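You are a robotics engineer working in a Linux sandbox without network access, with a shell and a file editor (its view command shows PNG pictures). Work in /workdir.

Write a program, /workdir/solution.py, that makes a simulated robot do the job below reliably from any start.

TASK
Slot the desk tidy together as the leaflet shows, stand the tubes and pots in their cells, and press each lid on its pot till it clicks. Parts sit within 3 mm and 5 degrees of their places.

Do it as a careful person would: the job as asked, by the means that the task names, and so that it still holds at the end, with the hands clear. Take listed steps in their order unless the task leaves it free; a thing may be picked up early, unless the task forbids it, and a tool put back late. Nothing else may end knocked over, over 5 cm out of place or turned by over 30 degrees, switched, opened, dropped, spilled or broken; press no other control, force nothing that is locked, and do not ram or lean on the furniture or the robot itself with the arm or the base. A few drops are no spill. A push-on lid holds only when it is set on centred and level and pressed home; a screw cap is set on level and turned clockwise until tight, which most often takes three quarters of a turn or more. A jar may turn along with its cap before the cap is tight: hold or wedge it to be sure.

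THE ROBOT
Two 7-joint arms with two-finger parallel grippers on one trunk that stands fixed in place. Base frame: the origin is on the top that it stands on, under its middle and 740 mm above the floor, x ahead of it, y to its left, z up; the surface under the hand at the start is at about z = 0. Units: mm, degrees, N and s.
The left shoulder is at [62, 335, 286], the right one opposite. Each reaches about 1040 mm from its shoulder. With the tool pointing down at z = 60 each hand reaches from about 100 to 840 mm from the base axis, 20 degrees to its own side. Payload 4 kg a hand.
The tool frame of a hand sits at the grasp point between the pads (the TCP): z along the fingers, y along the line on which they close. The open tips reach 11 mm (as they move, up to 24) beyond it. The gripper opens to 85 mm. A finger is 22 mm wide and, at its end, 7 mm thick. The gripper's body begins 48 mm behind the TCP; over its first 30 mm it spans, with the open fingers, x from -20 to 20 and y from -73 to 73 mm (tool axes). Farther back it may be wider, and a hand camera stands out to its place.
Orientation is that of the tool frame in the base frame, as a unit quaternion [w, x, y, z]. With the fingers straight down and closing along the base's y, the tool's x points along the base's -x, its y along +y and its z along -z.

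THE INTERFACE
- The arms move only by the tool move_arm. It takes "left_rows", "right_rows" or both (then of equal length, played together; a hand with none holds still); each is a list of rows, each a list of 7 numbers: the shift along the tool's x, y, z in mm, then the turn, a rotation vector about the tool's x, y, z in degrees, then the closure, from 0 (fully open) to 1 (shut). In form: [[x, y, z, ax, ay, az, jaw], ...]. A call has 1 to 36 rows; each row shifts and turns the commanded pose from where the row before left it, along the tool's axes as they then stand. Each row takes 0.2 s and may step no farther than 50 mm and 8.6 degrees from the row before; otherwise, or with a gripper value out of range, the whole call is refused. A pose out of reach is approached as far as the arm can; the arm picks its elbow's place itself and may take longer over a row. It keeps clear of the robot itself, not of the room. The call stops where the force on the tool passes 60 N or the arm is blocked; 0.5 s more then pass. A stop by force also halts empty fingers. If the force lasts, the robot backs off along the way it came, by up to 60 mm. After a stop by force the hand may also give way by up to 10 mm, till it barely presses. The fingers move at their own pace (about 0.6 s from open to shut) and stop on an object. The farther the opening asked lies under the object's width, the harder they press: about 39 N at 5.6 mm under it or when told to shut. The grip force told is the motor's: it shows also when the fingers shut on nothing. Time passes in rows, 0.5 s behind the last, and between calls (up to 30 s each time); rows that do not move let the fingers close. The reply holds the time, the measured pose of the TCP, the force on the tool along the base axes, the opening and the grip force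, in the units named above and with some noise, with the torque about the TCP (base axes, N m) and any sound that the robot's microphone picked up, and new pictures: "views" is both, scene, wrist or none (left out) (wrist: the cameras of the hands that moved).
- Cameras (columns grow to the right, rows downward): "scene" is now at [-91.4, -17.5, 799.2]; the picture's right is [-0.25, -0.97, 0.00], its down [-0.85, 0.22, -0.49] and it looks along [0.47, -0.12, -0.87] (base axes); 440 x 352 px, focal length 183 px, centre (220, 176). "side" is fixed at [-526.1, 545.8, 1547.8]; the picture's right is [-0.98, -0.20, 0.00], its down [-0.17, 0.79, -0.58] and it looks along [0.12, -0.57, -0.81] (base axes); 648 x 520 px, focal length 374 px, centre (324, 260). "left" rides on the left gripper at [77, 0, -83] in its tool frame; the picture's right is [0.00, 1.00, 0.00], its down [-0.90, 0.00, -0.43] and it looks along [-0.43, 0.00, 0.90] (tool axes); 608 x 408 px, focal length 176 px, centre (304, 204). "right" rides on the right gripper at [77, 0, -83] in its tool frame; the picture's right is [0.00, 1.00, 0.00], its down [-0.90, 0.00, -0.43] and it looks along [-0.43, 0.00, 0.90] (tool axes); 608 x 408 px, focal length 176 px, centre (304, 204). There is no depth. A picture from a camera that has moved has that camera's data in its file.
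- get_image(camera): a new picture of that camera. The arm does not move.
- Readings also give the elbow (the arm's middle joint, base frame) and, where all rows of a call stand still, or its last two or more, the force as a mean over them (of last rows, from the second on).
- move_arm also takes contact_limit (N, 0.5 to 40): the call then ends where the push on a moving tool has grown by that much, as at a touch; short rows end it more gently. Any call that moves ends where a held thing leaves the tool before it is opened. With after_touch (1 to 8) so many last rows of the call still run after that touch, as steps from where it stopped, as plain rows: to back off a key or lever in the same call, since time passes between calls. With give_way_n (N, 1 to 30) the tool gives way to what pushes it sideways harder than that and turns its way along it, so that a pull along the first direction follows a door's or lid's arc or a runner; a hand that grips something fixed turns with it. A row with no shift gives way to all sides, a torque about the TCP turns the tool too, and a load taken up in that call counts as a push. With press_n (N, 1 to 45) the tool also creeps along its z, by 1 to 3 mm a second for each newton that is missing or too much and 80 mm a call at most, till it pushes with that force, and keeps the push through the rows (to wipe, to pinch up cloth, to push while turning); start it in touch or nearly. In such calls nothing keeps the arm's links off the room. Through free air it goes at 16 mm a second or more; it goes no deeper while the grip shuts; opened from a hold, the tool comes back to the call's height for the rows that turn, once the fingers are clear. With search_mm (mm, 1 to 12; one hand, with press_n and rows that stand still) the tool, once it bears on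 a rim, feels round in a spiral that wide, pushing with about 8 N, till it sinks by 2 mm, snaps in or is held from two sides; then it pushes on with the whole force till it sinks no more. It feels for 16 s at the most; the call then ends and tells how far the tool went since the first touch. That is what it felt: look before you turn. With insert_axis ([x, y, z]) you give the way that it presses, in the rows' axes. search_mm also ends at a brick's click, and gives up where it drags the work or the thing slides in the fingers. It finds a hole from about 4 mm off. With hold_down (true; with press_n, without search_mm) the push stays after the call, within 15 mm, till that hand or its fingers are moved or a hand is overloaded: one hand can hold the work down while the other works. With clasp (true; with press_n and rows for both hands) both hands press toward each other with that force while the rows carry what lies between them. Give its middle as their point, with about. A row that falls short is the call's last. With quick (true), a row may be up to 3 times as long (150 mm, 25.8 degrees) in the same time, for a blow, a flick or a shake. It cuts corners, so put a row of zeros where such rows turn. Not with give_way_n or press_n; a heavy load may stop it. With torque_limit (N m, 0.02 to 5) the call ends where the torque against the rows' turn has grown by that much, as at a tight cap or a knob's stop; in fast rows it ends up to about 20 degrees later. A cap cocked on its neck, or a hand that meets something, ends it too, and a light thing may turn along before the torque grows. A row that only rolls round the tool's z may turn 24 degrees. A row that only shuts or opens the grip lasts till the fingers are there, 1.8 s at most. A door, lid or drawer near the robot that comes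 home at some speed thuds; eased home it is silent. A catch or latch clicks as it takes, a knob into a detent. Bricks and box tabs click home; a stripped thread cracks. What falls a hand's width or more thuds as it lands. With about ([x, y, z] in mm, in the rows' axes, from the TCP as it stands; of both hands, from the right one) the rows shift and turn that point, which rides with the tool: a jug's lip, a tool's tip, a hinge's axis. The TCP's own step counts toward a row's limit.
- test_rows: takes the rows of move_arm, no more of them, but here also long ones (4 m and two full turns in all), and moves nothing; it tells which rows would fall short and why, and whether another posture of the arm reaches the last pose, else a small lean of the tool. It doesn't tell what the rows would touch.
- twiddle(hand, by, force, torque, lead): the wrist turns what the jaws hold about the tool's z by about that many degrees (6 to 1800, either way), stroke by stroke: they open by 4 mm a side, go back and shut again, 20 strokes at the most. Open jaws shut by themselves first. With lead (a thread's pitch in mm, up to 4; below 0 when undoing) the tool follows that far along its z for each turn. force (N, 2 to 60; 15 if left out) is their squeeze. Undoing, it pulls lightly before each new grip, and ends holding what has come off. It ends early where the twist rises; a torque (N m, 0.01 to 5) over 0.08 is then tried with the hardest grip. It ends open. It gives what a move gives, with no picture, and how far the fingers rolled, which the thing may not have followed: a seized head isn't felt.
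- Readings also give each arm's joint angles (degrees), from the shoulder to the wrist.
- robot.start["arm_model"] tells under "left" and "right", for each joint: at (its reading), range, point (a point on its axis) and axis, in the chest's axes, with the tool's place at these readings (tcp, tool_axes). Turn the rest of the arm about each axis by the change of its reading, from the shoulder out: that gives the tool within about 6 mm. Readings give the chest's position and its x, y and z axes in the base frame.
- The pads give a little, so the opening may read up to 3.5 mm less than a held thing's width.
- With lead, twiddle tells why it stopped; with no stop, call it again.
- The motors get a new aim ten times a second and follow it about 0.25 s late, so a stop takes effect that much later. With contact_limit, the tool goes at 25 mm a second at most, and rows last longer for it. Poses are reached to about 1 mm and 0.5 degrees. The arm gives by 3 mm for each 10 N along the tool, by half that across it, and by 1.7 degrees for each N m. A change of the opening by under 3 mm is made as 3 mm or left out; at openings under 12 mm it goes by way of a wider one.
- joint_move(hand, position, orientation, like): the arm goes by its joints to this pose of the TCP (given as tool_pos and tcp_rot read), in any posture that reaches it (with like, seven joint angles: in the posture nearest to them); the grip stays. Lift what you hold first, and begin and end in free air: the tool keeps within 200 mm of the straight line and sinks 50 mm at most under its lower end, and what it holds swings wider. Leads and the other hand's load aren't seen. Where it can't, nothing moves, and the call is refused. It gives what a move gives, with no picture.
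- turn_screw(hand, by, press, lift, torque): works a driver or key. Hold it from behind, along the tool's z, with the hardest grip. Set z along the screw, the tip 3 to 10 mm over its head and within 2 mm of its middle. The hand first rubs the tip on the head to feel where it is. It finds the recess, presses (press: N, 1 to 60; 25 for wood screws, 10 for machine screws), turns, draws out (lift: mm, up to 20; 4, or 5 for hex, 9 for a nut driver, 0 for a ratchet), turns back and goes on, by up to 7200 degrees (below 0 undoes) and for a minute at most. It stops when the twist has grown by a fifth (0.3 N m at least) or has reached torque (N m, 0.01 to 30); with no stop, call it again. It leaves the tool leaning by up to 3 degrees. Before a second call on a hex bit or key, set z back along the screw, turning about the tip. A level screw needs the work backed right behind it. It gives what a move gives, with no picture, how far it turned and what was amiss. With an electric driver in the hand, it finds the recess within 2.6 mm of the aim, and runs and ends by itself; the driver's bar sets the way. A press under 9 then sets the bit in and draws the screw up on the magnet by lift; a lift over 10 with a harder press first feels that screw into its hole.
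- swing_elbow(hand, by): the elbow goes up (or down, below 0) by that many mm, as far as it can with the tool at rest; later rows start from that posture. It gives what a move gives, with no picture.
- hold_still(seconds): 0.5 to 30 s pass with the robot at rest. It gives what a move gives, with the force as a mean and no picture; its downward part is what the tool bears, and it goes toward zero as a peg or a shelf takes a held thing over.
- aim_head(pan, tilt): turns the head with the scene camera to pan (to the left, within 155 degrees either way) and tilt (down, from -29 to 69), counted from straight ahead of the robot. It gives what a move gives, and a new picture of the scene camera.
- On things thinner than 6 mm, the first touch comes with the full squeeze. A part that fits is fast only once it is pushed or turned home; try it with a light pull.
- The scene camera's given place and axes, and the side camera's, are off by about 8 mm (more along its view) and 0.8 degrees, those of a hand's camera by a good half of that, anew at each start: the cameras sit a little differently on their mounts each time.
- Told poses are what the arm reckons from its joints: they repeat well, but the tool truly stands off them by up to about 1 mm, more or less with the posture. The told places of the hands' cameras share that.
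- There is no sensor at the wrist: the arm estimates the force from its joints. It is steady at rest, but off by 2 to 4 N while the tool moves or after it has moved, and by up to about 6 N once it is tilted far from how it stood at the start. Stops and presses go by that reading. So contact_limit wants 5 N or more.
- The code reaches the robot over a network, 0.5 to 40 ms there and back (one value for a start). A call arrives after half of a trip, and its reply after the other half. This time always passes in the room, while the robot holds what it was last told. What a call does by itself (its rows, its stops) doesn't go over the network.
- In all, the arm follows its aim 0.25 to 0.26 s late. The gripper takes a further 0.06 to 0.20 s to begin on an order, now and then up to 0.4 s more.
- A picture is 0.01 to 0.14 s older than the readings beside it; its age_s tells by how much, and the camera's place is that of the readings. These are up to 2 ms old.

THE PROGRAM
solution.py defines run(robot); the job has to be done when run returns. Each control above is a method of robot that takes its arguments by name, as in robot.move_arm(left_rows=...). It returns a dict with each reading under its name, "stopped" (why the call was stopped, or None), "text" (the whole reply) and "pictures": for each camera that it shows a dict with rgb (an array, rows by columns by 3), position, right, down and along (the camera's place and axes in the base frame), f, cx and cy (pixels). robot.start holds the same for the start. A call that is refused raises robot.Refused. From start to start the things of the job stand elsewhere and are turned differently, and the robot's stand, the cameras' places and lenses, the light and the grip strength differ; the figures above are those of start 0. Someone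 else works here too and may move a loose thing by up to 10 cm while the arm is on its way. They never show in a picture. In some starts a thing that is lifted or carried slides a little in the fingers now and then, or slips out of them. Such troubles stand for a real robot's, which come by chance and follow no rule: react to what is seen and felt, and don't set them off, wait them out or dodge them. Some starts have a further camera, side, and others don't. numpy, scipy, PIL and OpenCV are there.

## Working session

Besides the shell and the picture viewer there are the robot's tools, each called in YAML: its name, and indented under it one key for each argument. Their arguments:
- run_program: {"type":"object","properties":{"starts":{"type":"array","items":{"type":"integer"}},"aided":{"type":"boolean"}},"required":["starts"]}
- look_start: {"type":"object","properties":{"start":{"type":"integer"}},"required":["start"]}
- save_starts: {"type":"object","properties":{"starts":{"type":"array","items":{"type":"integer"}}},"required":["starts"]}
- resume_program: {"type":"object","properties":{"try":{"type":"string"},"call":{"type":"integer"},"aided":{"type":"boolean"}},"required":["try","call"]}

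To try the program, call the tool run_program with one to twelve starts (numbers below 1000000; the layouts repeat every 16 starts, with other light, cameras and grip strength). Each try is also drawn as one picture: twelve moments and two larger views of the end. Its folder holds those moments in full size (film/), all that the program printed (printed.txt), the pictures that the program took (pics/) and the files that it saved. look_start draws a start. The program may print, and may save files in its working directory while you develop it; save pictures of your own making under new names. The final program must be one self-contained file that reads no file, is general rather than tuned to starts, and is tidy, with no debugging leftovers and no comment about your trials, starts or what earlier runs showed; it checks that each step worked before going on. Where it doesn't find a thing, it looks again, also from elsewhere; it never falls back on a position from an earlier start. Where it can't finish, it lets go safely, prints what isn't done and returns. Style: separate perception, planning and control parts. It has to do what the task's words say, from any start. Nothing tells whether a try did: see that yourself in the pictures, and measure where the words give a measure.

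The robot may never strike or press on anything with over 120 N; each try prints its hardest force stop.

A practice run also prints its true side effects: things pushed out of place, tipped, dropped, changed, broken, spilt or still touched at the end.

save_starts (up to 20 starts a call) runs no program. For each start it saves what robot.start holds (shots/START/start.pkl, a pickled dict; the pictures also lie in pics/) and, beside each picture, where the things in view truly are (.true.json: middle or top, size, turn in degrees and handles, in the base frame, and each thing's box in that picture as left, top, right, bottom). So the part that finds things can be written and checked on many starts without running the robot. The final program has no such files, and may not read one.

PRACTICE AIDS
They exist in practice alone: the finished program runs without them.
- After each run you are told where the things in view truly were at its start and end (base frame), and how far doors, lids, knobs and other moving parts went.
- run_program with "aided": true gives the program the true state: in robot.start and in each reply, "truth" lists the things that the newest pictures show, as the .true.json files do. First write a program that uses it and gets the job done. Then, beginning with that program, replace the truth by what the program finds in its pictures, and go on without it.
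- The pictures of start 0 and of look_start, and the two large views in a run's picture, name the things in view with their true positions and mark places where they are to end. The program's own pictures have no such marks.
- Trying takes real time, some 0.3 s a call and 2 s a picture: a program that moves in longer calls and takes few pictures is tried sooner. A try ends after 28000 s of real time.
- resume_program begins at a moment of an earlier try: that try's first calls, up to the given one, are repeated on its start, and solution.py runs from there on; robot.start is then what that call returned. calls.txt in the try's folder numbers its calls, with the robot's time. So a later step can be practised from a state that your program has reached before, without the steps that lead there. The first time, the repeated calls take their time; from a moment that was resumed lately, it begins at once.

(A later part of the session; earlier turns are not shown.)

```bash
cd /workdir/dev; cat src/50_job.py | sed -n 1,380p
```

```text
# ======================================================================================
# Control: the job
# ======================================================================================

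class Stuck(Exception):
    """The job can't be finished."""


class Baffled(Stuck):
    """A part can't be got hold of as things stand."""


class Dropped(Exception):
    """A held part has left the fingers, at the place that is given."""


SURE = 0.28
CENTRED = 1.3


class Scout:
    """Moves the hands' cameras about and keeps the scene up to date.

    `strayed` tells where the parts that have gone astray were last, `stands` where a part can be put back.
    While it isn't `thorough`, it gives up soon on a part that is hard to find or to get at."""

    def __init__(self, robot):
        self.arms = [Arm(robot, "right"), Arm(robot, "left")]
        self.scene = Scene()
        self.strayed = {}
        self.stands = {}
        self.thorough = False

    @property
    def hold(self):
        return self.arm.hold

    def use(self, arm):
        """Goes on with this arm, once the other has made way; with None, both make way."""
        for other in self.arms:
            if other is not arm and apart(other.aim, parking_pose(other)) > 50.0:
                self.arm = other
                self.go(parking_pose(other))
        self.arm = arm

    def use_for(self, place):
        """Takes the arm that is well placed to look at a place."""
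        def cost(arm):
            return abs(np.linalg.norm((arm.shoulder - place)[:2]) - 430.0) - 120.0 * (arm is self.arm)

        self.use(min(self.arms, key=cost))

    def go(self, goal, height=LOOKING_HEIGHT):
        stopped = self.arm.travel(goal, height)
        self.check_hold()
        if stopped:
            raise Stuck(f"the {self.arm.side} arm didn't get through ({stopped})")

    def check_hold(self):
        if self.arm.has_dropped:
            self.arm.hold = None
            raise Dropped(self.arm.pose.pos)

    def views_from(self, poses):
        views = []
        for pose in poses:
            self.arm.travel(pose, LOOKING_HEIGHT)
            views.append(self.arm.look())
        return views

    def overview(self, place, distance):
        """Views of a place from three sides, from high up."""
        self.arm.asked = FULL_OPENING
        return self.views_from(overview_poses(self.arm, place, distance))

    def look_round(self, place):
        """Views of a place from all round, in which the known things near it are looked at again."""
        self.use_for(place)
        self.arm.asked = FULL_OPENING
        views = self.views_from(ring_poses(self.arm, place, obstacles(None, self.scene, self.arms)))
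        scene = self.scene
        if np.linalg.norm(scene.base.pos - place) < 200.0:
            self.locate_tidy(views)
        for part, pose in list(scene.loose.items()):
            if np.linalg.norm(pose.pos - place) < 130.0 and part not in self.strayed:
                blockers = scene.solids(but=[part])
                if isinstance(part, Panel):
                    fit = fit_standing_panel(views, part, scene.seat(part), blockers)
                else:
                    fit = fit_round(views, part, pose, blockers)
                note('neighbour', part, fit, pose)
                if fit.share() > 0.3:
                    scene.loose[part] = fit.pose
        return views

    def survey(self):
        """Finds the base, sets each hand's camera true on it, and finds the parts."""
        self.arms[1].swing_to(parking_pose(self.arms[1]))
        self.arms[0].swing_to(survey_poses(self.arms[0])[0])
        views = []
        for arm in self.arms:
            self.use(arm)
            own = self.views_from(survey_poses(arm))
            self.set_camera_true(own)
            for view in own:
                view.remount(arm.mount)
            views += own
        for rack in RACKS:
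            self.locate_rack(rack, views)
        sightings = {part: find_round(views, part, Area(*TABLE), self.scene) for part in TUBES + POTS + LIDS}
        self.scene.loose.update({part: seen.pose for part, seen in sightings.items() if seen.sureness > SURE})
        for part, sighting in sightings.items():
            note('found', part, sighting)
            if part not in self.scene.loose:
                with contextlib.suppress(Baffled):
                    self.search_for(part, sighting.pose.pos if sighting.pose else MEETING_PLACE)
        self.stands = dict(self.scene.loose)

    def set_camera_true(self, views):
        """Finds the base and, from close views of it, how the camera sits on the hand."""
        for _ in range(3):
            base = max((find_bare_base(view) for view in views), key=Fit.count)
            if base.share() > 0.6 and base.count() > 150:
                close_views = self.views_from(calibration_poses(self.arm, base.pose))
                mount, fit = calibrate(close_views, base.pose)
                note('calibrated', mount, fit)
                if fit.share() > 0.7 and front_redness(close_views, fit.pose) > 0.1:
                    self.arm.mount, self.scene.base = mount, fit.pose
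                    return
            views = self.overview(np.array([250.0, 0.0, 0.0]), 420.0)
        raise Stuck("the base was not found")

    def locate_rack(self, rack, views):
        """Enters a rack and its panels in the scene, once a close look has left no doubt which way round it stands."""
        for distance in (240.0, 280.0, 320.0):
            place = find_rack(views, rack, self.scene.base)
            self.use_for(place.pos)
            views = self.overview(place.pos, distance)
            fit, other_way = fit_rack_both_ways(views, rack, place)
            note('rack', rack, fit, other_way)
            if fit.count(FLUTES) > max(40.0, 1.3 * other_way.count(FLUTES)) and fit.share() > 0.3:
                self.scene.racks[rack] = fit.pose
                self.scene.loose.update({panel: self.scene.seat(panel) for panel in rack.panels})
                return
            views += self.overview(MEETING_PLACE * [1, 1, 0], 380.0)
        raise Stuck(f"the {rack.name} was not found")

    def locate_tidy(self, views, blockers=(), trifle=0.0):
        """Brings the base's pose up to date, unless it has shifted by less than a trifle."""
        scene = self.scene
        fit = follow_tidy(views, scene, blockers)
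        note('track', self, fit)
        if fit.share() < 0.42:
            moved = find_tidy(views, scene, blockers)
            note('refound', self, moved)
            fit = moved if moved.share() > max(0.45, fit.share() + 0.12) else fit
        if fit.share() > 0.33 and fit.count() > 25 and apart(fit.pose, scene.base) >= trifle:
            scene.base = fit_tidy(views, scene, fit.pose, blockers, (2, 2), grid_only=True).pose

    def spot(self, part, views, place):
        """The likeliest pose that the views show for a missing part."""
        grounds = [] if isinstance(part, Panel) else [(Area(*TABLE), 0.0), (around(place, 150.0), BASE_TOP)]
        if isinstance(part, Lid):
            grounds.append((around(place, 150.0), BASE_TOP + part.pot.height - PLUG / 3))
        sightings = [find_round(views, part, area, self.scene, z) for area, z in grounds]
        if all(sighting.sureness < 2 * SURE for sighting in sightings):
            sightings.append(find_any_way(views, part, self.scene, place, 150.0))
        best = max(sightings, key=by_sureness)
        if isinstance(part, Cup) and best.pose:
            best.pose = right_way_up(views, part, best.pose, self.strayed[part], self.scene)
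        return best

    def search_near(self, part, place):
        """The likeliest sighting of a part round a place; a sign of it off to the side is followed up."""
        for _ in range(2):
            views = self.look_round(place)
            if len(views) < 2:
                break
            sighting = self.spot(part, views, place)
            note('searched', self, part, sighting, place)
            if sighting.sureness > SURE / 2:
                sign = sighting.pose.apply(part.middle) * [1, 1, 0]
            else:
                sign = place if isinstance(part, Panel) else likely_place(views, part, self.scene)
            if np.linalg.norm(sign - place) < 70.0:
                return sighting
            place = sign
        return Sighting(0.0, None)

    def search_for(self, part, last):
        """Looks for a part round the place where it last was, and then all over the table."""
        self.scene.loose.pop(part, None)
        self.scene.fitted.pop(part, None)
        self.strayed[part] = last = last * [1, 1, 0]
        places = [np.array([x, y, 0.0]) for x in (220.0, 440.0) for y in (-300.0, -60.0, 180.0) if self.thorough]
        best = Sighting(SURE, None)
        for place in sorted([last, *places], key=lambda place: np.linalg.norm(place - last)):
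            best = max(best, self.search_near(part, place), key=by_sureness)
            if best.sureness > 1.3 * SURE:
                break
        if not best.pose:
            raise Baffled(f"the {part.name} was not found")
        self.note_found(part, best.pose)

    def note_found(self, part, pose):
        """Enters a part that was missing in the scene."""
        scene = self.scene
        self.strayed[part] = pose.apply(part.middle)
        if isinstance(part, Panel) and pose.tilt < 12.0:
            if np.linalg.norm(pose.pos - scene.base.apply(part.home.pos)) < 2.5:
                scene.fitted[part] = part.home
                return
            if np.linalg.norm(pose.pos - scene.seat(part).pos) < 2.5:
                pose = scene.seat(part)
                del self.strayed[part]
        elif pose.tilt < UPRIGHT:
            pose = level(*pose.pos[:2], pose.pos[2] if pose.pos[2] > 5.0 else 0.0)
        scene.loose[part] = pose

    def sight(self, part, views, sure=SURE):
        """A loose part's pose about where it was (None if it is gone), and how far its top leans aside."""
        scene = self.scene
        if not isinstance(part, Panel):
            sighting = sight_round(views, part, scene.loose[part], scene.solids(but=[part]))
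            if sighting.sureness <= sure:
                sighting = find_round(views[-1:], part, around(scene.loose[part].pos, 130.0), scene)
            note('confirm', part, sighting)
            return sighting.pose if sighting.sureness > sure else None, 0.0
        rack = next(rack for rack in RACKS if part in rack.panels)
        fit = fit_rack(views, rack, scene.racks[rack], [panel for panel in rack.panels if panel in scene.loose])
        seat = fit.pose @ rack.seat(part) if fit.share() > 0.4 else scene.seat(part)
        own = fit_standing_panel(views, part, seat)
        note('confirm', part, fit, own)
        return seat if own.share() > 0.25 else None, top_offset(part, own.pose, seat)

    def track(self, trifle=0.0):
        """Looks how the held part sits in the fingers, and where the tidy is."""
        view = self.arm.look()
        self.check_hold()
        if self.hold:
            self.hold.update(view)
        self.locate_tidy([view], [self.hold.solid(view.tool)] if self.hold else [], trifle)
        return view

    def inspect(self, part):
        """Looks straight down on a fitted part.  Returns its pose in the base's frame; None if it isn't there."""
        scene = self.scene
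        self.go(overhead(self.arm, (scene.base @ part.home).apply(part.height * UP)))
        views = [self.track()]
        guess, blockers = scene.base @ part.home, scene.solids(but=[part])
        if isinstance(part, Panel):
            fit = fit_standing_panel(views, part, guess, blockers)
        else:
            fit = fit_round(views, part, guess, blockers, (6, 3, 2))
        pose = scene.base.inverse() @ fit.pose
        note('inspect', self, part, fit, pose)
        return pose if fit.share() > 0.4 else None


class Handler(Scout):
    """Takes parts into a hand, however they stand or lie, and sets them down."""

    def reach(self, goal, way_out):
        """Brings the fingers to the goal, the last bit against the way out.  Returns whether nothing was in the way."""
        above = goal.shifted((DEEPEST + 8.0) * way_out)
        self.go(above)
        self.arm.settle(above, 0.4)
        return not self.arm.guide(above, straight(above, goal, 5.0), contact_limit=8.0)

    def withdraw(self, opening, way_out=UP):
        """Opens the fingers and draws back."""
        arm = self.arm
        arm.hold = None
        arm.grip(min(opening, FULL_OPENING))
        arm.move(arm.aim.shifted((DEEPEST + 8.0) * way_out), 10.0)
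        arm.move(arm.aim.at_height(max(arm.aim.pos[2], LOOKING_HEIGHT + 20.0)))

    def give_up_grip(self, opening, way_out):
        """Draws back from a grip that has failed, and keeps later grips off that spot."""
        note('missed', self)
        self.scene.bumps.append(self.arm.tips)
        self.withdraw(opening, way_out)

    def grip_top(self, part, pose):
        """Shuts the fingers on the top of a part.  Returns whether they hold it."""
        arm = self.arm
        arm.grip(gripping_opening(part))
        note('grip', self)
        if abs(arm.opening - part.width) < 2.5:
            taken = between_pads(part, pose.inverse() @ arm.pose)
            arm.hold = Hold(part, arm.opening, taken, taken, arm.look() if isinstance(part, Panel) else None)
        return bool(arm.hold)

    def take_standing(self, part, plan):
        """Grips a part by its top, after a look whether it is still there.  Returns whether that worked."""
        scene, planned_at = self.scene, self.scene.loose[part]
        self.use(plan.arm)
        arm = self.arm
        arm.asked = approach_opening(part)
        tool = spun(planned_at, plan.spin_from) @ plan.grasp
        self.go(tool.at_height(max(LOOKING_HEIGHT, planned_at.pos[2] + 150.0)))
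        views = [arm.look()]
        seen, aside = self.sight(part, views)
        if not seen:
            self.search_for(part, planned_at.pos)
            return False
        scene.loose[part] = seen
        if apart(seen, planned_at) > 8.0:
            return False
        pose = spun(seen, plan.spin_from)
        arm.asked = opening = approach_opening(part) + 2.0 * max(0.0, aside - 1.0)
        clear = self.reach(pose @ plan.grasp, UP)
        still, _ = self.sight(part, [*views[:isinstance(part, Panel)], arm.look()], SURE / 2)
        if clear and still and apart(still, seen) < 4.0 and self.grip_top(part, pose):
            self.lift_off(part)
            return True
        self.give_up_grip(opening, UP)
        self.search_for(part, seen.pos)
        return False

    def take_leaning(self, panel, plan):
        """Straddles a strayed panel's top edge, swings it upright and grips it.  Returns whether that worked."""
        pose = self.scene.loose[panel]
        self.use(plan.arm)
        arm, start, goal = self.arm, astride(panel, pose, plan.grasp), panel.stood_up(pose) @ plan.grasp
        arm.asked = approach_opening(panel)
        self.reach(start, -start.rot[:, 2])
        note('astride', self, start.pos)
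        if np.linalg.norm(arm.pose.pos - start.pos) < 4.5:
            above = goal @ level(0.0, 0.0, min(0.0, goal.local(start.pos)[2]))
            arm.follow(straight(arm.aim, above, 4.0) + straight(above, goal, 5.0), contact_limit=10.0)
            note('righted', self, goal.pos)
            if apart(arm.pose, goal) < 6.0 and self.grip_top(panel, panel.stood_up(pose)):
                self.lift_off(panel)
                return True
        self.give_up_grip(approach_opening(panel), -start.rot[:, 2])
        self.search_for(panel, pose.apply(panel.middle))
        return False

    def lift_off(self, part):
        del self.scene.loose[part]
        self.arm.move(self.arm.aim.shifted(15.0 * UP), 5.0)

    def check_grip(self):
        """Holds a panel up, so that the other hand's camera can tell how it sits in the fingers."""
        holder, hold = self.arm, self.hold
        self.go(showing_pose(), self.carrying_height())
        reference = holder.look()
        hold.update(reference)
        self.check_hold()
        guess = hold.pose(holder.pose)
        self.arm, = (arm for arm in self.arms if arm is not holder)
        self.arm.asked = FULL_OPENING
        fit = fit_held_by_top(self.views_from(poses_facing(guess.apply(hold.part.middle), self.arm)), hold.part, guess)
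        self.use(holder)
        note('checked', self, hold.part, fit, guess)
        if fit.share() > 0.6:
            grasp = between_pads(hold.part, fit.pose.inverse() @ reference.tool)
            holder.hold = Hold(hold.part, hold.opening, grasp, grasp, reference)

    def pinch(self, part, pinch):
        """Grips a fallen part across its width and lifts it a little.  Returns whether that worked."""
        self.use(pinch.arm)
        arm, way_out, opening = self.arm, -pinch.tool.rot[:, 2], min(FULL_OPENING, pinch.width + 11.0)
        arm.asked = opening
        if not self.reach(pinch.tool, way_out) and np.linalg.norm(arm.pose.pos - pinch.tool.pos) > 3.0:
            arm.move(pinch.tool, 4.0, contact_limit=8.0)
        note('pinching', self, pinch)
        if np.linalg.norm(arm.pose.pos - pinch.tool.pos) < 3.5:
            arm.grip(pinch.width - 9.0)
            note('pinched', self, pinch)
            if abs(arm.opening - pinch.width) < 6.0:
                grasp = self.scene.loose[part].inverse() @ arm.pose
                arm.hold = Hold(part, arm.opening, grasp, grasp)
                self.lift_off(part)
                return True
        self.give_up_grip(opening, way_out)
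        self.search_for(part, pinch.tool.pos)
        return False
```

```bash
cd /workdir/dev; cat src/50_job.py | sed -n 380,720p
```

```text
        return False

    def drag(self, panel, drag):
        """Bears on a fallen panel with the shut fingers and drags it along."""
        self.use(drag.arm)
        arm = self.arm
        arm.asked = 0.0
        self.reach(drag.tool.shifted(-8.0 * UP), UP)
        note('bearing', self, drag.tool.pos)
        arm.move(arm.aim.shifted(drag.shift), 4.0, press_n=7.0)
        note('dragged', self)
        self.withdraw(0.0)
        self.search_for(panel, arm.pose.pos)

    def hand_over(self, panel, pinch):
        """Picks up a lying panel and passes it to the other hand.  Returns that hand's plan; None if it failed."""
        scene, lay = self.scene, self.scene.loose[panel]
        if not self.pinch(panel, pinch):
            return None
        giver, taker = sorted(self.arms, key=lambda arm: arm is not pinch.arm)
        self.go(pinch.goal @ giver.hold.grasp, pinch.goal.pos[2])
        views, guess = [giver.look()], giver.hold.pose(giver.pose)
        self.check_hold()
        self.arm, taker.asked = taker, approach_opening(panel) + 10.0
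        views += self.views_from(poses_beside(panel, guess, taker))
        fit = fit_held_by_edges(views, panel, guess)
        pose = fit_any_way(views[1:], panel, fit.pose, reaches=(2, 1.5), slack=(1, 1, 1, 0.5, 0.5, 0.5)).pose
        plan = plan_passing(panel, pose, giver.pose, giver.opening, taker, scene, obstacles(panel, scene, self.arms))
        note('offered', self, panel, fit, pose, guess, plan)
        if plan and fit.share() > 0.4 and not giver.has_dropped:
            if self.reach(pose @ plan.grasp, pose.rot[:, 2]) and self.grip_top(panel, pose):
                self.arm = giver
                self.withdraw(pinch.width + 12.0, -giver.pose.rot[:, 2])
                self.use(taker)
                return plan
            self.give_up_grip(approach_opening(panel) + 10.0, pose.rot[:, 2])
        self.use(giver)
        self.check_hold()
        self.set_down(lay)
        self.search_for(panel, lay.pos)
        return None

    def set_down(self, pose):
        """Brings the held part to a pose on the table or on a tray, and lets it go there."""
        arm, opening = self.arm, self.hold.opening + 9.0
        goal = pose @ self.hold.grasp
        self.go(goal.at_height(self.carrying_height()), self.carrying_height())
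        if not arm.move(goal.shifted(15.0 * UP), 10.0, contact_limit=10.0):
            arm.move(goal.shifted(-6.0 * UP), 3.0, contact_limit=6.0)
        note('set down', self, goal.pos)
        self.withdraw(opening, -arm.pose.rot[:, 2])

    def carrying_height(self):
        return TALLEST + 35.0 + np.linalg.norm(self.hold.grasp.pos)

    def pick_up_panel(self, panel, may_drag):
        """Takes one step toward holding a fallen panel by its top.  Returns the plan for it once it is so held."""
        scene, middle = self.scene, self.scene.loose[panel].apply(panel.middle)
        pinch = plan_handover(panel, scene, self.arms)
        note('handover', panel, pinch)
        awkward = not pinch or (may_drag and pinch.cost > AWKWARD)
        if awkward and not self.thorough and np.linalg.norm(middle - scene.base.pos) > 150.0:
            raise Baffled(f"the {panel.name} lies badly")
        drag = plan_drag(panel, scene, self.arms) if awkward else None
        if drag:
            note('drag', drag)
            self.drag(panel, drag)
        elif pinch:
            return self.hand_over(panel, pinch)
        else:
            scene.bumps.clear()
            self.search_for(panel, middle)
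        return None

    def stand_up(self, part):
        """Stands a fallen cup or lid up again, where it or a fitted part stood before."""
        scene = self.scene
        places = [pose.pos for other, pose in self.stands.items() if other is part or other in scene.fitted]
        pinch = plan_standing_up(part, [*places, scene.loose[part].apply(part.middle)], scene, self.arms)
        note('standing up', part, pinch)
        if not pinch:
            raise Baffled(f"the {part.name} lies out of the fingers' reach")
        if self.pinch(part, pinch):
            self.set_down(pinch.goal)
            self.search_for(part, pinch.goal.pos)

    def take(self, part):
        """Gets the part into a hand, held by its top.  Returns the plan for it; None if it turns out to be fitted."""
        scene = self.scene
        scene.bumps.clear()
        if part not in scene.loose:
            self.search_for(part, self.strayed.get(part, MEETING_PLACE))
        for tries in range(8):
            if part in scene.fitted:
                return None
            plan = plan_taking(part, scene, self.arms, self.arm)
            if plan:
                note('plan', part, plan)
                if isinstance(part, Panel):
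                    taking = self.take_leaning if part in self.strayed else self.take_standing
                else:
                    taking = self.take_standing
                    if part not in self.stands or scene.loose[part].pos[2] < 5.0:
                        self.stands[part] = scene.loose[part]
                plan = plan if taking(part, plan) else None
            elif isinstance(part, Panel):
                plan = self.pick_up_panel(part, may_drag=tries % 3 < 2)
            else:
                self.stand_up(part)
            if plan:
                return plan
        raise Baffled(f"the {part.name} could not be taken")


class Job(Handler):
    """Fits the parts in the leaflet's order."""

    def tool_for(self, pose):
        """The tool's pose that brings the held part to a pose in the base's frame."""
        return self.scene.base @ pose @ self.hold.grasp

    def misplacement(self, target):
        """How far the held part is off the target: a shift in the base's axes, and the tilt."""
        pose = self.scene.base.inverse() @ self.hold.pose(self.arm.pose)
        return pose.pos - target.pos, pose.tilt

    def carry_over(self, target):
        """Carries the held part to above its place, and looks there how things stand."""
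        height = self.carrying_height()
        for _ in range(3):
            goal = self.tool_for(target).at_height(height)
            self.go(goal, height)
            self.track()
            if apart(self.tool_for(target), goal) < 15.0:
                break

    def hover(self, pose):
        """Brings the held part exactly to a pose in the base's frame, after a last look.  Returns the tool's pose."""
        for _ in range(3):
            self.carry_over(pose)
            self.arm.move(self.tool_for(pose.shifted(UP)))
            before = self.scene.base
            self.track(trifle=5.0)
            if self.scene.base is before:
                break
        goal = self.tool_for(pose)
        self.arm.move(goal)
        self.arm.settle(goal, 0.3)
        self.check_hold()
        return goal

    def seated(self, target):
        """Whether the held part has gone all the way down, and a panel level too."""
        part = self.hold.part
        self.hold.update(self.arm.look())
        self.check_hold()
        shift, tilt = self.misplacement(target)
        note('seated', self, shift, tilt)
        if isinstance(part, Panel):
            return shift[2] < (4.0 if part in self.strayed else 2.2) and tilt < 2.0
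        return shift[2] < 27.0

    def slot_sloping(self, panel, target):
        """Tilts the held panel into its groove, feeling to the sides if it catches.  Returns whether it is in."""
        for aside, beyond in ((0.0, 0.0), (0.0, 2.0), (1.5, 2.0), (-1.5, 2.0), (3.0, 4.0), (-3.0, 4.0)):
            dip, rest = tilt_in(panel, self.hold, aside, beyond)
            start = self.hover(dip[0])
            trim = start.inverse() @ self.arm.aim
            if not self.arm.follow([self.tool_for(pose) @ trim for pose in dip[1:]], contact_limit=6.0):
                self.arm.follow([self.tool_for(pose) @ trim for pose in rest], contact_limit=8.0)
                if self.seated(target):
                    return True
            note('retry', self)
            self.arm.move(self.arm.aim.shifted(14.0 * UP), 4.0)
        return False

    def lower_in(self, part, target):
        """Lowers the held part into its place, feeling to the sides if it catches.  Returns whether it is in."""
        for aside in ((0, 0), (0, 0), (0, 1), (0, -1), (1, 0), (-1, 0), (0, 2), (0, -2)):
            pose = target @ level(*(1.5 if isinstance(part, Panel) else 4.0) * np.array(aside), 0.0)
            start = self.hover(pose.shifted(entry_height(part) * UP))
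            self.arm.guide(start, straight(start, self.tool_for(pose.shifted(-5.0 * UP)), 4.0), contact_limit=8.0)
            if self.seated(target):
                return True
            self.arm.move(self.arm.aim.at_height(start.pos[2]), 8.0)
        return False

    def press_on(self, lid, target):
        """Sets the held lid on its pot and presses it.  Returns whether it has clicked."""
        for _ in range(2):
            pose = Pose(self.scene.fitted[lid.pot].pos + (lid.pot.height - PLUG) * UP, target.rot)
            start = self.hover(pose.shifted(entry_height(lid) * UP))
            self.arm.guide(start, straight(start, self.tool_for(pose.shifted(-3.0 * UP)), 2.0), contact_limit=8.0)
            self.check_hold()
            note('touch', self, self.misplacement(pose))
            for options in ({}, {"search_mm": 5.0}):
                clicked = self.arm.press(28.0, **options)
                note('press', self, self.misplacement(pose))
                if clicked:
                    return True
            self.arm.move(self.arm.aim.at_height(start.pos[2]), 4.0)
        return False

    def let_go(self, part):
        """Lets a fitted part go.  Returns where the tool stood, in the base's frame."""
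        self.arm.hold = None
        self.arm.grip(release_opening(part))
        stood = self.scene.base.inverse() @ self.arm.pose
        self.withdraw(release_opening(part))
        return stood

    def centre(self, part, stood):
        """Shifts a cup, or a pot by its lid's knob, to the middle of its cell.  Returns whether it is there.

        It is gripped again just where the tool stood when it was let go, so only the shift need be exact."""
        for tries_left in range(3, -1, -1):
            pose = self.inspect(part)
            if not pose:
                return False
            self.scene.fitted[part] = pose
            if apart(pose, part.home) < CENTRED or not tries_left:
                return True
            arm, tool = self.arm, self.scene.base @ stood
            self.reach(tool, UP)
            arm.settle(tool, 0.3)
            arm.grip(gripping_opening(part))
            shift = self.scene.base.rot @ (part.home.pos - pose.pos)
            arm.follow([arm.aim.shifted(2.0 * UP), *[arm.aim.shifted(2.0 * UP + shift)] * 2, arm.aim.shifted(shift)])
            note('shifted', self, shift)
            stood = self.let_go(part)

    def straighten(self, panel):
        """Sets a sloping panel upright if it leans in its groove, as the slotted panels need it."""
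        pose = self.inspect(panel)
        aside = top_offset(panel, pose, panel.home) if pose else 0.0
        plan = aside > 2.5 and plan_taking(panel, self.scene, self.arms, self.arm)
        if plan and plan.cost < CRAMPED:
            self.use(plan.arm)
            self.arm.asked = approach_opening(panel) + 2.0 * aside
            if self.reach(self.scene.base @ panel.home @ plan.grasp, UP):
                self.arm.grip(gripping_opening(panel))
            note('straightened', self, aside)
            self.let_go(panel)

    def install(self, part):
        """Takes a part and fits it, or looks where it has got to instead."""
        if part is SLOTTED[0]:
            for panel in SLOPING:
                self.straighten(panel)
        plan = self.take(part)
        if not plan:
            return
        target = spun(part.home, plan.spin_to)
        fitting = self.slot_sloping if part in SLOPING else self.press_on if part in LIDS else self.lower_in
        if isinstance(part, Panel) and part in self.strayed:
            self.check_grip()
        fits = fitting(part, target)
        if not fits and isinstance(part, Panel):
            self.check_grip()
            fits = fitting(part, target)
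        if fits:
            stood = self.let_go(part)
            self.scene.fitted[part] = part.home
            if self.inspect(part) if isinstance(part, Panel) else self.centre(part, stood):
                return
        else:
            self.set_down(self.stands[part])
        self.search_for(part, self.arm.pose.pos)

    def fit(self, part):
        """Goes on till the part is seen to be in its place."""
        for _ in range(5):
            try:
                self.install(part)
            except Dropped as drop:
                note('DROPPED', self)
                self.search_for(part, *drop.args)
            if part in self.scene.fitted:
                return
        raise Baffled(f"the {part.name} would not go in")

    def do_step(self, parts):
        """Fits the parts of one step.  One that is hard to get at waits till the others are out of its way."""
        for thorough in (False, True) if len(parts) > 1 else (True,):
            self.thorough = thorough
            for part in parts:
                if part in self.scene.fitted:
                    continue
                if part in self.strayed:
                    self.scene.loose.pop(part, None)
                try:
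                    self.fit(part)
                except Baffled:
                    if thorough:
                        raise

    def review(self, part):
        """A last look at a tube or at a lidded pot, which is centred again if it has shifted."""
        pose = self.inspect(part)
        if not pose:
            self.search_for(part, self.scene.base.apply(part.home.pos))
            self.fit(part)
        elif apart(pose, part.home) > CENTRED + 1.0:
            self.scene.fitted[part] = pose
            plan = plan_taking(part, self.scene, self.arms, self.arm)
            if plan and plan.cost < CRAMPED:
                self.use(plan.arm)
                self.arm.asked = release_opening(part)
                self.centre(part, spun(pose, plan.spin_from) @ plan.grasp)

    def do(self):
        self.survey()
        for step in STEPS:
            self.do_step(step)
        for part in TUBES + LIDS:
            self.review(part)

    def clear_hands(self):
        """Sets down what a hand may still hold, and takes both hands out of the way."""
        for arm in self.arms:
            self.arm = arm
            with contextlib.suppress(Stuck, Dropped):
                if self.hold and self.hold.part in self.stands:
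                    self.set_down(self.stands[self.hold.part])
            if self.hold:
                arm.move(arm.aim.at_height(0.0), 5.0, contact_limit=8.0)
                self.withdraw(self.hold.opening + 9.0)
        self.use(None)


def run(robot):
    job = Job(robot)
    try:
        job.do()
    except (Stuck, robot.Refused) as trouble:
        missing = ", ".join(part.name for part in PARTS if part not in job.scene.fitted)
        print(f"Not finished: {trouble}.  Not fitted: {missing or 'none'}.")
    with contextlib.suppress(Stuck, robot.Refused):
        job.clear_hands()
```

```bash
cd /workdir/dev; ./lg.sh 025_start76 | grep -vE ' track|found' | cut -c1-260 | tail -60
```

```text
411 v76 PART purple tube right 11 [0 0 90.1] 0 70.0 270.0
418 v77 confirm purple tube 0.89 [375 -230.6] err[0 -0.4 0] tilt0
422 v78 confirm purple tube 0.77 [375.2 -230.7] err[-0.2 -0.3 0] tilt0
423 v78 grip [375.5 -230.2 90.3] F[-1.1 1 1.1] op43.3 
440 v81 seated [-0.1 0.7 -0.3] 0.3 [343.3 -140 105] F[-1.2 -1 2.3] op43.3 held err[-0.1 -0.2 0.3] tilt0
447 v82 inspect purple tube s1.00 n96 fl0 [-0.2 3.4] TRUE[1 2 0] tilt0
457 v82 shifted [336.8 -139.4 105] F[-0.8 1.6 -0.3] op43.3 [-3.4 -0.2 0]
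463 v83 inspect purple tube s1.00 n96 fl0 [-0.7 -0.1] TRUE[1 -1 0] tilt0
463 v83 PART teal tube right 8 [0 0 95.1] 0 90.0 210.0
469 v84 confirm teal tube 0.87 [425.1 -319.2] err[-0.1 -0.8 0] tilt0
474 v85 confirm teal tube 0.66 [425 -319.4] err[0 -0.6 0] tilt0
476 v85 grip [425.3 -318.8 95.2] F[-1 1.3 -0.1] op43.3 
479 v85 ! w 9 (right hand): the held thing left the tool; the commanded pose is now the measured one ['heard: thud'] [385.3 -209.5 257.4] [16 9 -6 107 1 65 -97]
479 v85 DROPPED [385.3 -209.5 257.4] F[-1.1 0.8 0] op40.2 w 9 (right hand): the held thing left the tool; the commanded pose is now the measured one
492 v88 swing [60 -4 3 127 0 58 -137] -> [12 -2 21 124 0 58 -12] [-0.2 -0.1 -0.2] 7.0 None
507 v90 searched teal tube 0.91 [412.9 -284.1 0] 0 err[0.1 -0.9 0] tilt0
537 v95 searched teal tube 0.86 [413.1 -284 0] 0 err[-0.1 -1 0] tilt0
537 v95 PART teal tube right 7 [0 0 95.1] 0 90.0 210.0
540 v96 confirm teal tube 0.89 [413.3 -284.1] err[-0.3 -0.9 0] tilt0
547 v97 confirm teal tube 0.71 [413.4 -284.1] err[-0.4 -0.9 0] tilt0
548 v97 grip [413.1 -283.9 94.1] F[0.6 1 2.5] op42.9 
564 v100 seated [0.7 0.5 0] 0.1 [339.9 -84.3 109.1] F[-1.4 0.4 2.1] op42.5 held err[-0.4 0.3 -0] tilt0
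570 v101 inspect teal tube s0.96 n92 fl0 [0.9 -0.6] TRUE[2 -2 0] tilt0
570 v101 PART blue tube right 4 [0 0 100.1] 0 60.0 200.0
576 v102 confirm blue tube 0.80 [525.1 -403.9] err[-0.1 -1.1 0] tilt0
580 v103 confirm blue tube 0.62 [525.2 -404] err[-0.2 -1 0] tilt0
582 v103 grip [525.2 -403.9 99.9] F[-1.5 0.3 0.9] op42.9 
595 v106 seated [0.1 0.8 -0.3] 0.1 [339.8 -27.7 114.6] F[-3.5 0.5 7.3] op42.9 held err[-0.2 -0.1 0.3] tilt0
602 v107 inspect blue tube s0.95 n91 fl0 [0.5 0.1] TRUE[2 -2 0] tilt0
602 v107 PART red pot left 21 [0 0 72.6] 0 0.0 90.0
624 v108 confirm red pot 0.76 [154.5 -195.9] err[-0.5 -0.1 0] tilt0
629 v109 confirm red pot 0.92 [154.7 -196.4] err[-0.7 0.4 0] tilt0
630 v109 grip [154.5 -195.5 73.3] F[0.8 0.3 2.2] op42.9 
646 v112 seated [0.3 0.3 -0.9] 0.3 [284.2 -28.7 87.4] F[-1.3 -0.3 -0.9] op42.5 held err[0 0.8 0.9] tilt0
652 v113 inspect red pot s1.00 n96 fl0 [0.4 -0.1] TRUE[2 -2 0] tilt0
652 v113 PART orange pot left 21 [0 0 72.6] 0 30.0 130.0
661 v114 confirm orange pot 0.94 [243.5 -246.2] err[-0.5 0.2 0] tilt0
666 v115 confirm orange pot 0.96 [243.7 -246.3] err[-0.7 0.3 0] tilt0
667 v115 grip [243.1 -246.3 72.3] F[-1.1 -0.3 1.6] op42.9 
682 v118 seated [0.1 -0.4 -0.2] 0.1 [283.5 -84.9 87.1] F[-0.6 0.6 -0.1] op42.9 held err[-0.8 0.2 0.2] tilt0
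689 v119 inspect orange pot s0.97 n93 fl0 [0.5 -1] TRUE[2 -3 0] tilt0
689 v119 PART yellow pot left 43 [0 0 72.7] 34 230.0 60.0
704 v120 confirm yellow pot 0.88 [179.4 -395.1] err[0.6 0.1 0] tilt0
709 v121 confirm yellow pot 0.73 [179.1 -395.5] err[0.9 0.5 0] tilt0
710 v121 grip [179.1 -395.9 73.9] F[-2 1.6 -2.1] op43.3 
715 v121 ! fell short ['left hand out of reach, approached as far as the arm can: row 9 (row 9: joint 4 at its end (1 is at the shoulder); short by 5.0 mm and 6.0 degrees)'] [221 -393.7 235.2] [64 73 -3 2 -32 99 -102]
716 v121 ! fell short ['left hand out of reach, approached as far as the arm can: row 1 (row 1: joint 4 at its end (1 is at the shoulder); short by 22.0 mm and 0.0 degrees)'] [220.2 -392.1 245.4] [64 72 -2 2 -33 100 -103]
716 v121 swing [64 72 -2 2 -33 100 -103] -> [64 72 -2 2 -33 100 -103] [-66 -251.6 -55.5] 0.0 None
717 v121 ! fell short ['left hand out of reach, approached as far as the arm can: row 2 (row 2: joint 4 at its end (1 is at the shoulder); short by 8.0 mm and 8.0 degrees)'] [223 -391.8 245] [64 72 0 2 -35 100 -102]
718 v121 ! fell short ['left hand out of reach, approached as far as the arm can: row 1 (row 1: joint 4 at its end (1 is at the shoulder); short by 19.0 mm and 0.0 degrees)'] [222.2 -390.8 254.6] [64 72 0 1 -35 101 -103]
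718 v121 swing [64 72 0 1 -35 101 -103] -> [64 72 0 1 -35 101 -103] [-64 -250.3 -46.3] 0.0 None
720 v121 ! fell short ['left hand out of reach, approached as far as the arm can: row 2 (row 2: joint 4 at its end (1 is at the shoulder); short by 7.0 mm and 8.0 degrees)'] [223.2 -389.1 254] [63 72 1 1 -36 101 -102]
721 v121 ! fell short ['left hand out of reach, approached as far as the arm can: row 2 (row 2: joint 4 at its end (1 is at the shoulder); short by 2.0 mm and 8.0 degrees)'] [223.6 -388.5 252.9] [63 72 1 1 -36 101 -102]
722 v121 ! fell short ['left hand out of reach, approached as far as the arm can: row 1 (row 1: joint 4 at its end (1 is at the shoulder); short by 13.0 mm and 0.0 degrees)'] [222.6 -387.1 264.6] [63 70 1 2 -36 101 -101]
722 v121 swing [63 70 1 2 -36 101 -101] -> [63 70 1 2 -36 101 -101] [7.9 24.4 -36.3] 0.0 None
723 v121 ! fell short ['left hand out of reach, approached as far as the arm can: row 2 (row 2: joint 4 at its end (1 is at the shoulder); short by 2.0 mm and 8.0 degrees)'] [224.7 -386.6 263.8] [63 71 1 1 -36 102 -102]
725 v121 ! fell short ['left hand out of reach, approached as far as the arm can: row 1 (row 1: joint 4 at its end (1 is at the shoulder); short by 25.0 mm and 0.0 degrees)'] [224.1 -384.9 275.8] [63 70 1 2 -37 102 -102]
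725 v121 swing [63 70 1 2 -37 102 -102] -> [63 70 1 2 -37 102 -102] [9.4 26.6 -25.1] 0.0 None
726 v121 ! fell short ['left hand out of reach, approached as far as the arm can: row 2 (row 2: joint 4 at its end (1 is at the shoulder); short by 2.0 mm and 8.0 degrees)'] [225.1 -384.8 275.3] [63 70 2 2 -37 102 -102]
746 v121 END
```

```bash
cd /workdir/dev; ./lg.sh 025_start84 | grep -vE ' found' | cut -c1-330 | tail -12; for s in 76 77 78 79 80 81 82 83 84 85 86 87; do echo $s $(grep -c DROPPED ../runs/025_start$s/log.txt) $(grep -c SLIP ../runs/025_start$s/log.txt) $(grep -c shifted ../runs/025_start$s/log.txt) $(cat ../runs/025_start$s/printed.txt | tr '\n' ' ' | cut -c1-200); done
```

```text
746 v120 seated [-0.6 0 -0.3] 0.1 [196.1 -35.4 87.2] F[-0.7 1 1.1] op43.2 held err[0.1 0.5 0.3] tilt0
754 v121 track s0.84 n257 fl85 moved [-0.4 0.3] berr[-1.2 0.5] 0.1 
754 v121 inspect orange pot s1.00 n96 fl0 [-0.5 -0.3] TRUE[1.5 -0.6 0] tilt0
754 v121 PART yellow pot right 28 [0 0 72.6] 0 160.0 140.0
758 v121 swing [65 13 9 107 -2 60 85] -> [-9 -1 20 98 0 83 39] [-0.1 0.4 0] 4.8 None
764 v121 swing [6 0 38 97 0 83 42] -> [24 1 18 121 0 57 -25] [-0.7 0 0.2] 4.1 None
770 v122 confirm yellow pot 0.84 [335.5 -300.8] err[0.5 -0.2 0] tilt0
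777 v123 confirm yellow pot 0.82 [335.2 -300.7] err[0.8 -0.3 0] tilt0
779 v123 grip [334.9 -300.6 71.8] F[-1.4 -0.8 1.5] op43.2 
783 v123 ! 11 (right hand): the held thing left the tool; the commanded pose is now the measured one ['heard: thud'] [265.8 -125.3 233.5] [42 3 -2 118 0 59 -35]
796 v123 set down [337.9 -300.5 64.9] F[1.8 0.3 1.1] op41.0 [337.4 -301.4 71.8]
809 v123 END
76 1 7 1 Not finished: the left arm didn't get through (fell short). Not fitted: yellow pot, red pot lid, orange pot lid, yellow pot lid. off: 2.3 1.5 1.5 1.1 1.0 1.4 1.4 1.4 2.8 2.8 2.8 3.6 277.0/90deg 201.4
77 0 15 3 off: 1.1 0.5 0.5 0.5 0.0 1.0 1.0 1.4 1.0 1.4 0.0 1.4 1.0 0.0 1.4 - time 869.4 views 147
78 0 0 2 off: 1.5 1.1 1.1 1.6 1.0 1.0 1.0 2.2 3.0 0.9 2.3 1.0 2.1 2.3 1.0 - time 807.3 views 134
79 0 0 7 off: 1.2 0.5 0.5 0.5 0.1 0.0 1.0 2.2 1.4 2.2 1.0 0.0 1.1 1.0 0.0 - time 880.7 views 139
80 0 0 2 off: 1.1 1.4 0.5 0.7 0.7 1.0 0.9 2.6 2.1 1.9 1.9 1.5 2.3 1.9 1.5 - time 858.2 views 134
81 0 1 4 off: 0.6 1.2 1.1 1.0 1.3 0.0 1.1 2.3 2.2 2.7 1.9 1.0 0.2 1.9 1.0 - time 916.2 views 149
82 1 10 2 off: 1.0 0.5 1.1 1.1 0.3 0.0 0.9 1.0 0.8 1.1 1.5 2.2 1.2 1.5 2.2 - time 894.6 views 144
83 0 3 1 off: 1.5 1.5 1.1 1.1 1.4 1.0 0.0 3.0 3.2 2.2 2.2 2.2 0.0 2.2 2.2 - time 774.9 views 136
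84 1 0 0 Not finished: the right arm didn't get through (stopped in row 11 (right hand): the held thing left the tool; the commanded pose is now the measured one). Not fitted: yellow pot, red pot lid, orange
85 0 0 2 off: 1.7 1.4 1.1 0.8 1.4 1.4 1.5 0.8 2.6 2.1 1.5 2.2 1.5 1.5 2.2 - time 830.7 views 141
86 0 2 1 off: 0.7 1.1 1.3 1.5 0.2 1.4 1.1 1.7 1.2 2.4 1.1 1.5 1.2 1.1 1.5 - time 967.4 views 152
87 0 0 2 off: 0.6 0.7 1.6 1.7 0.9 1.0 1.1 1.2 1.1 1.9 1.1 2.1 1.2 1.1 2.1 - time 783.0 views 137
```

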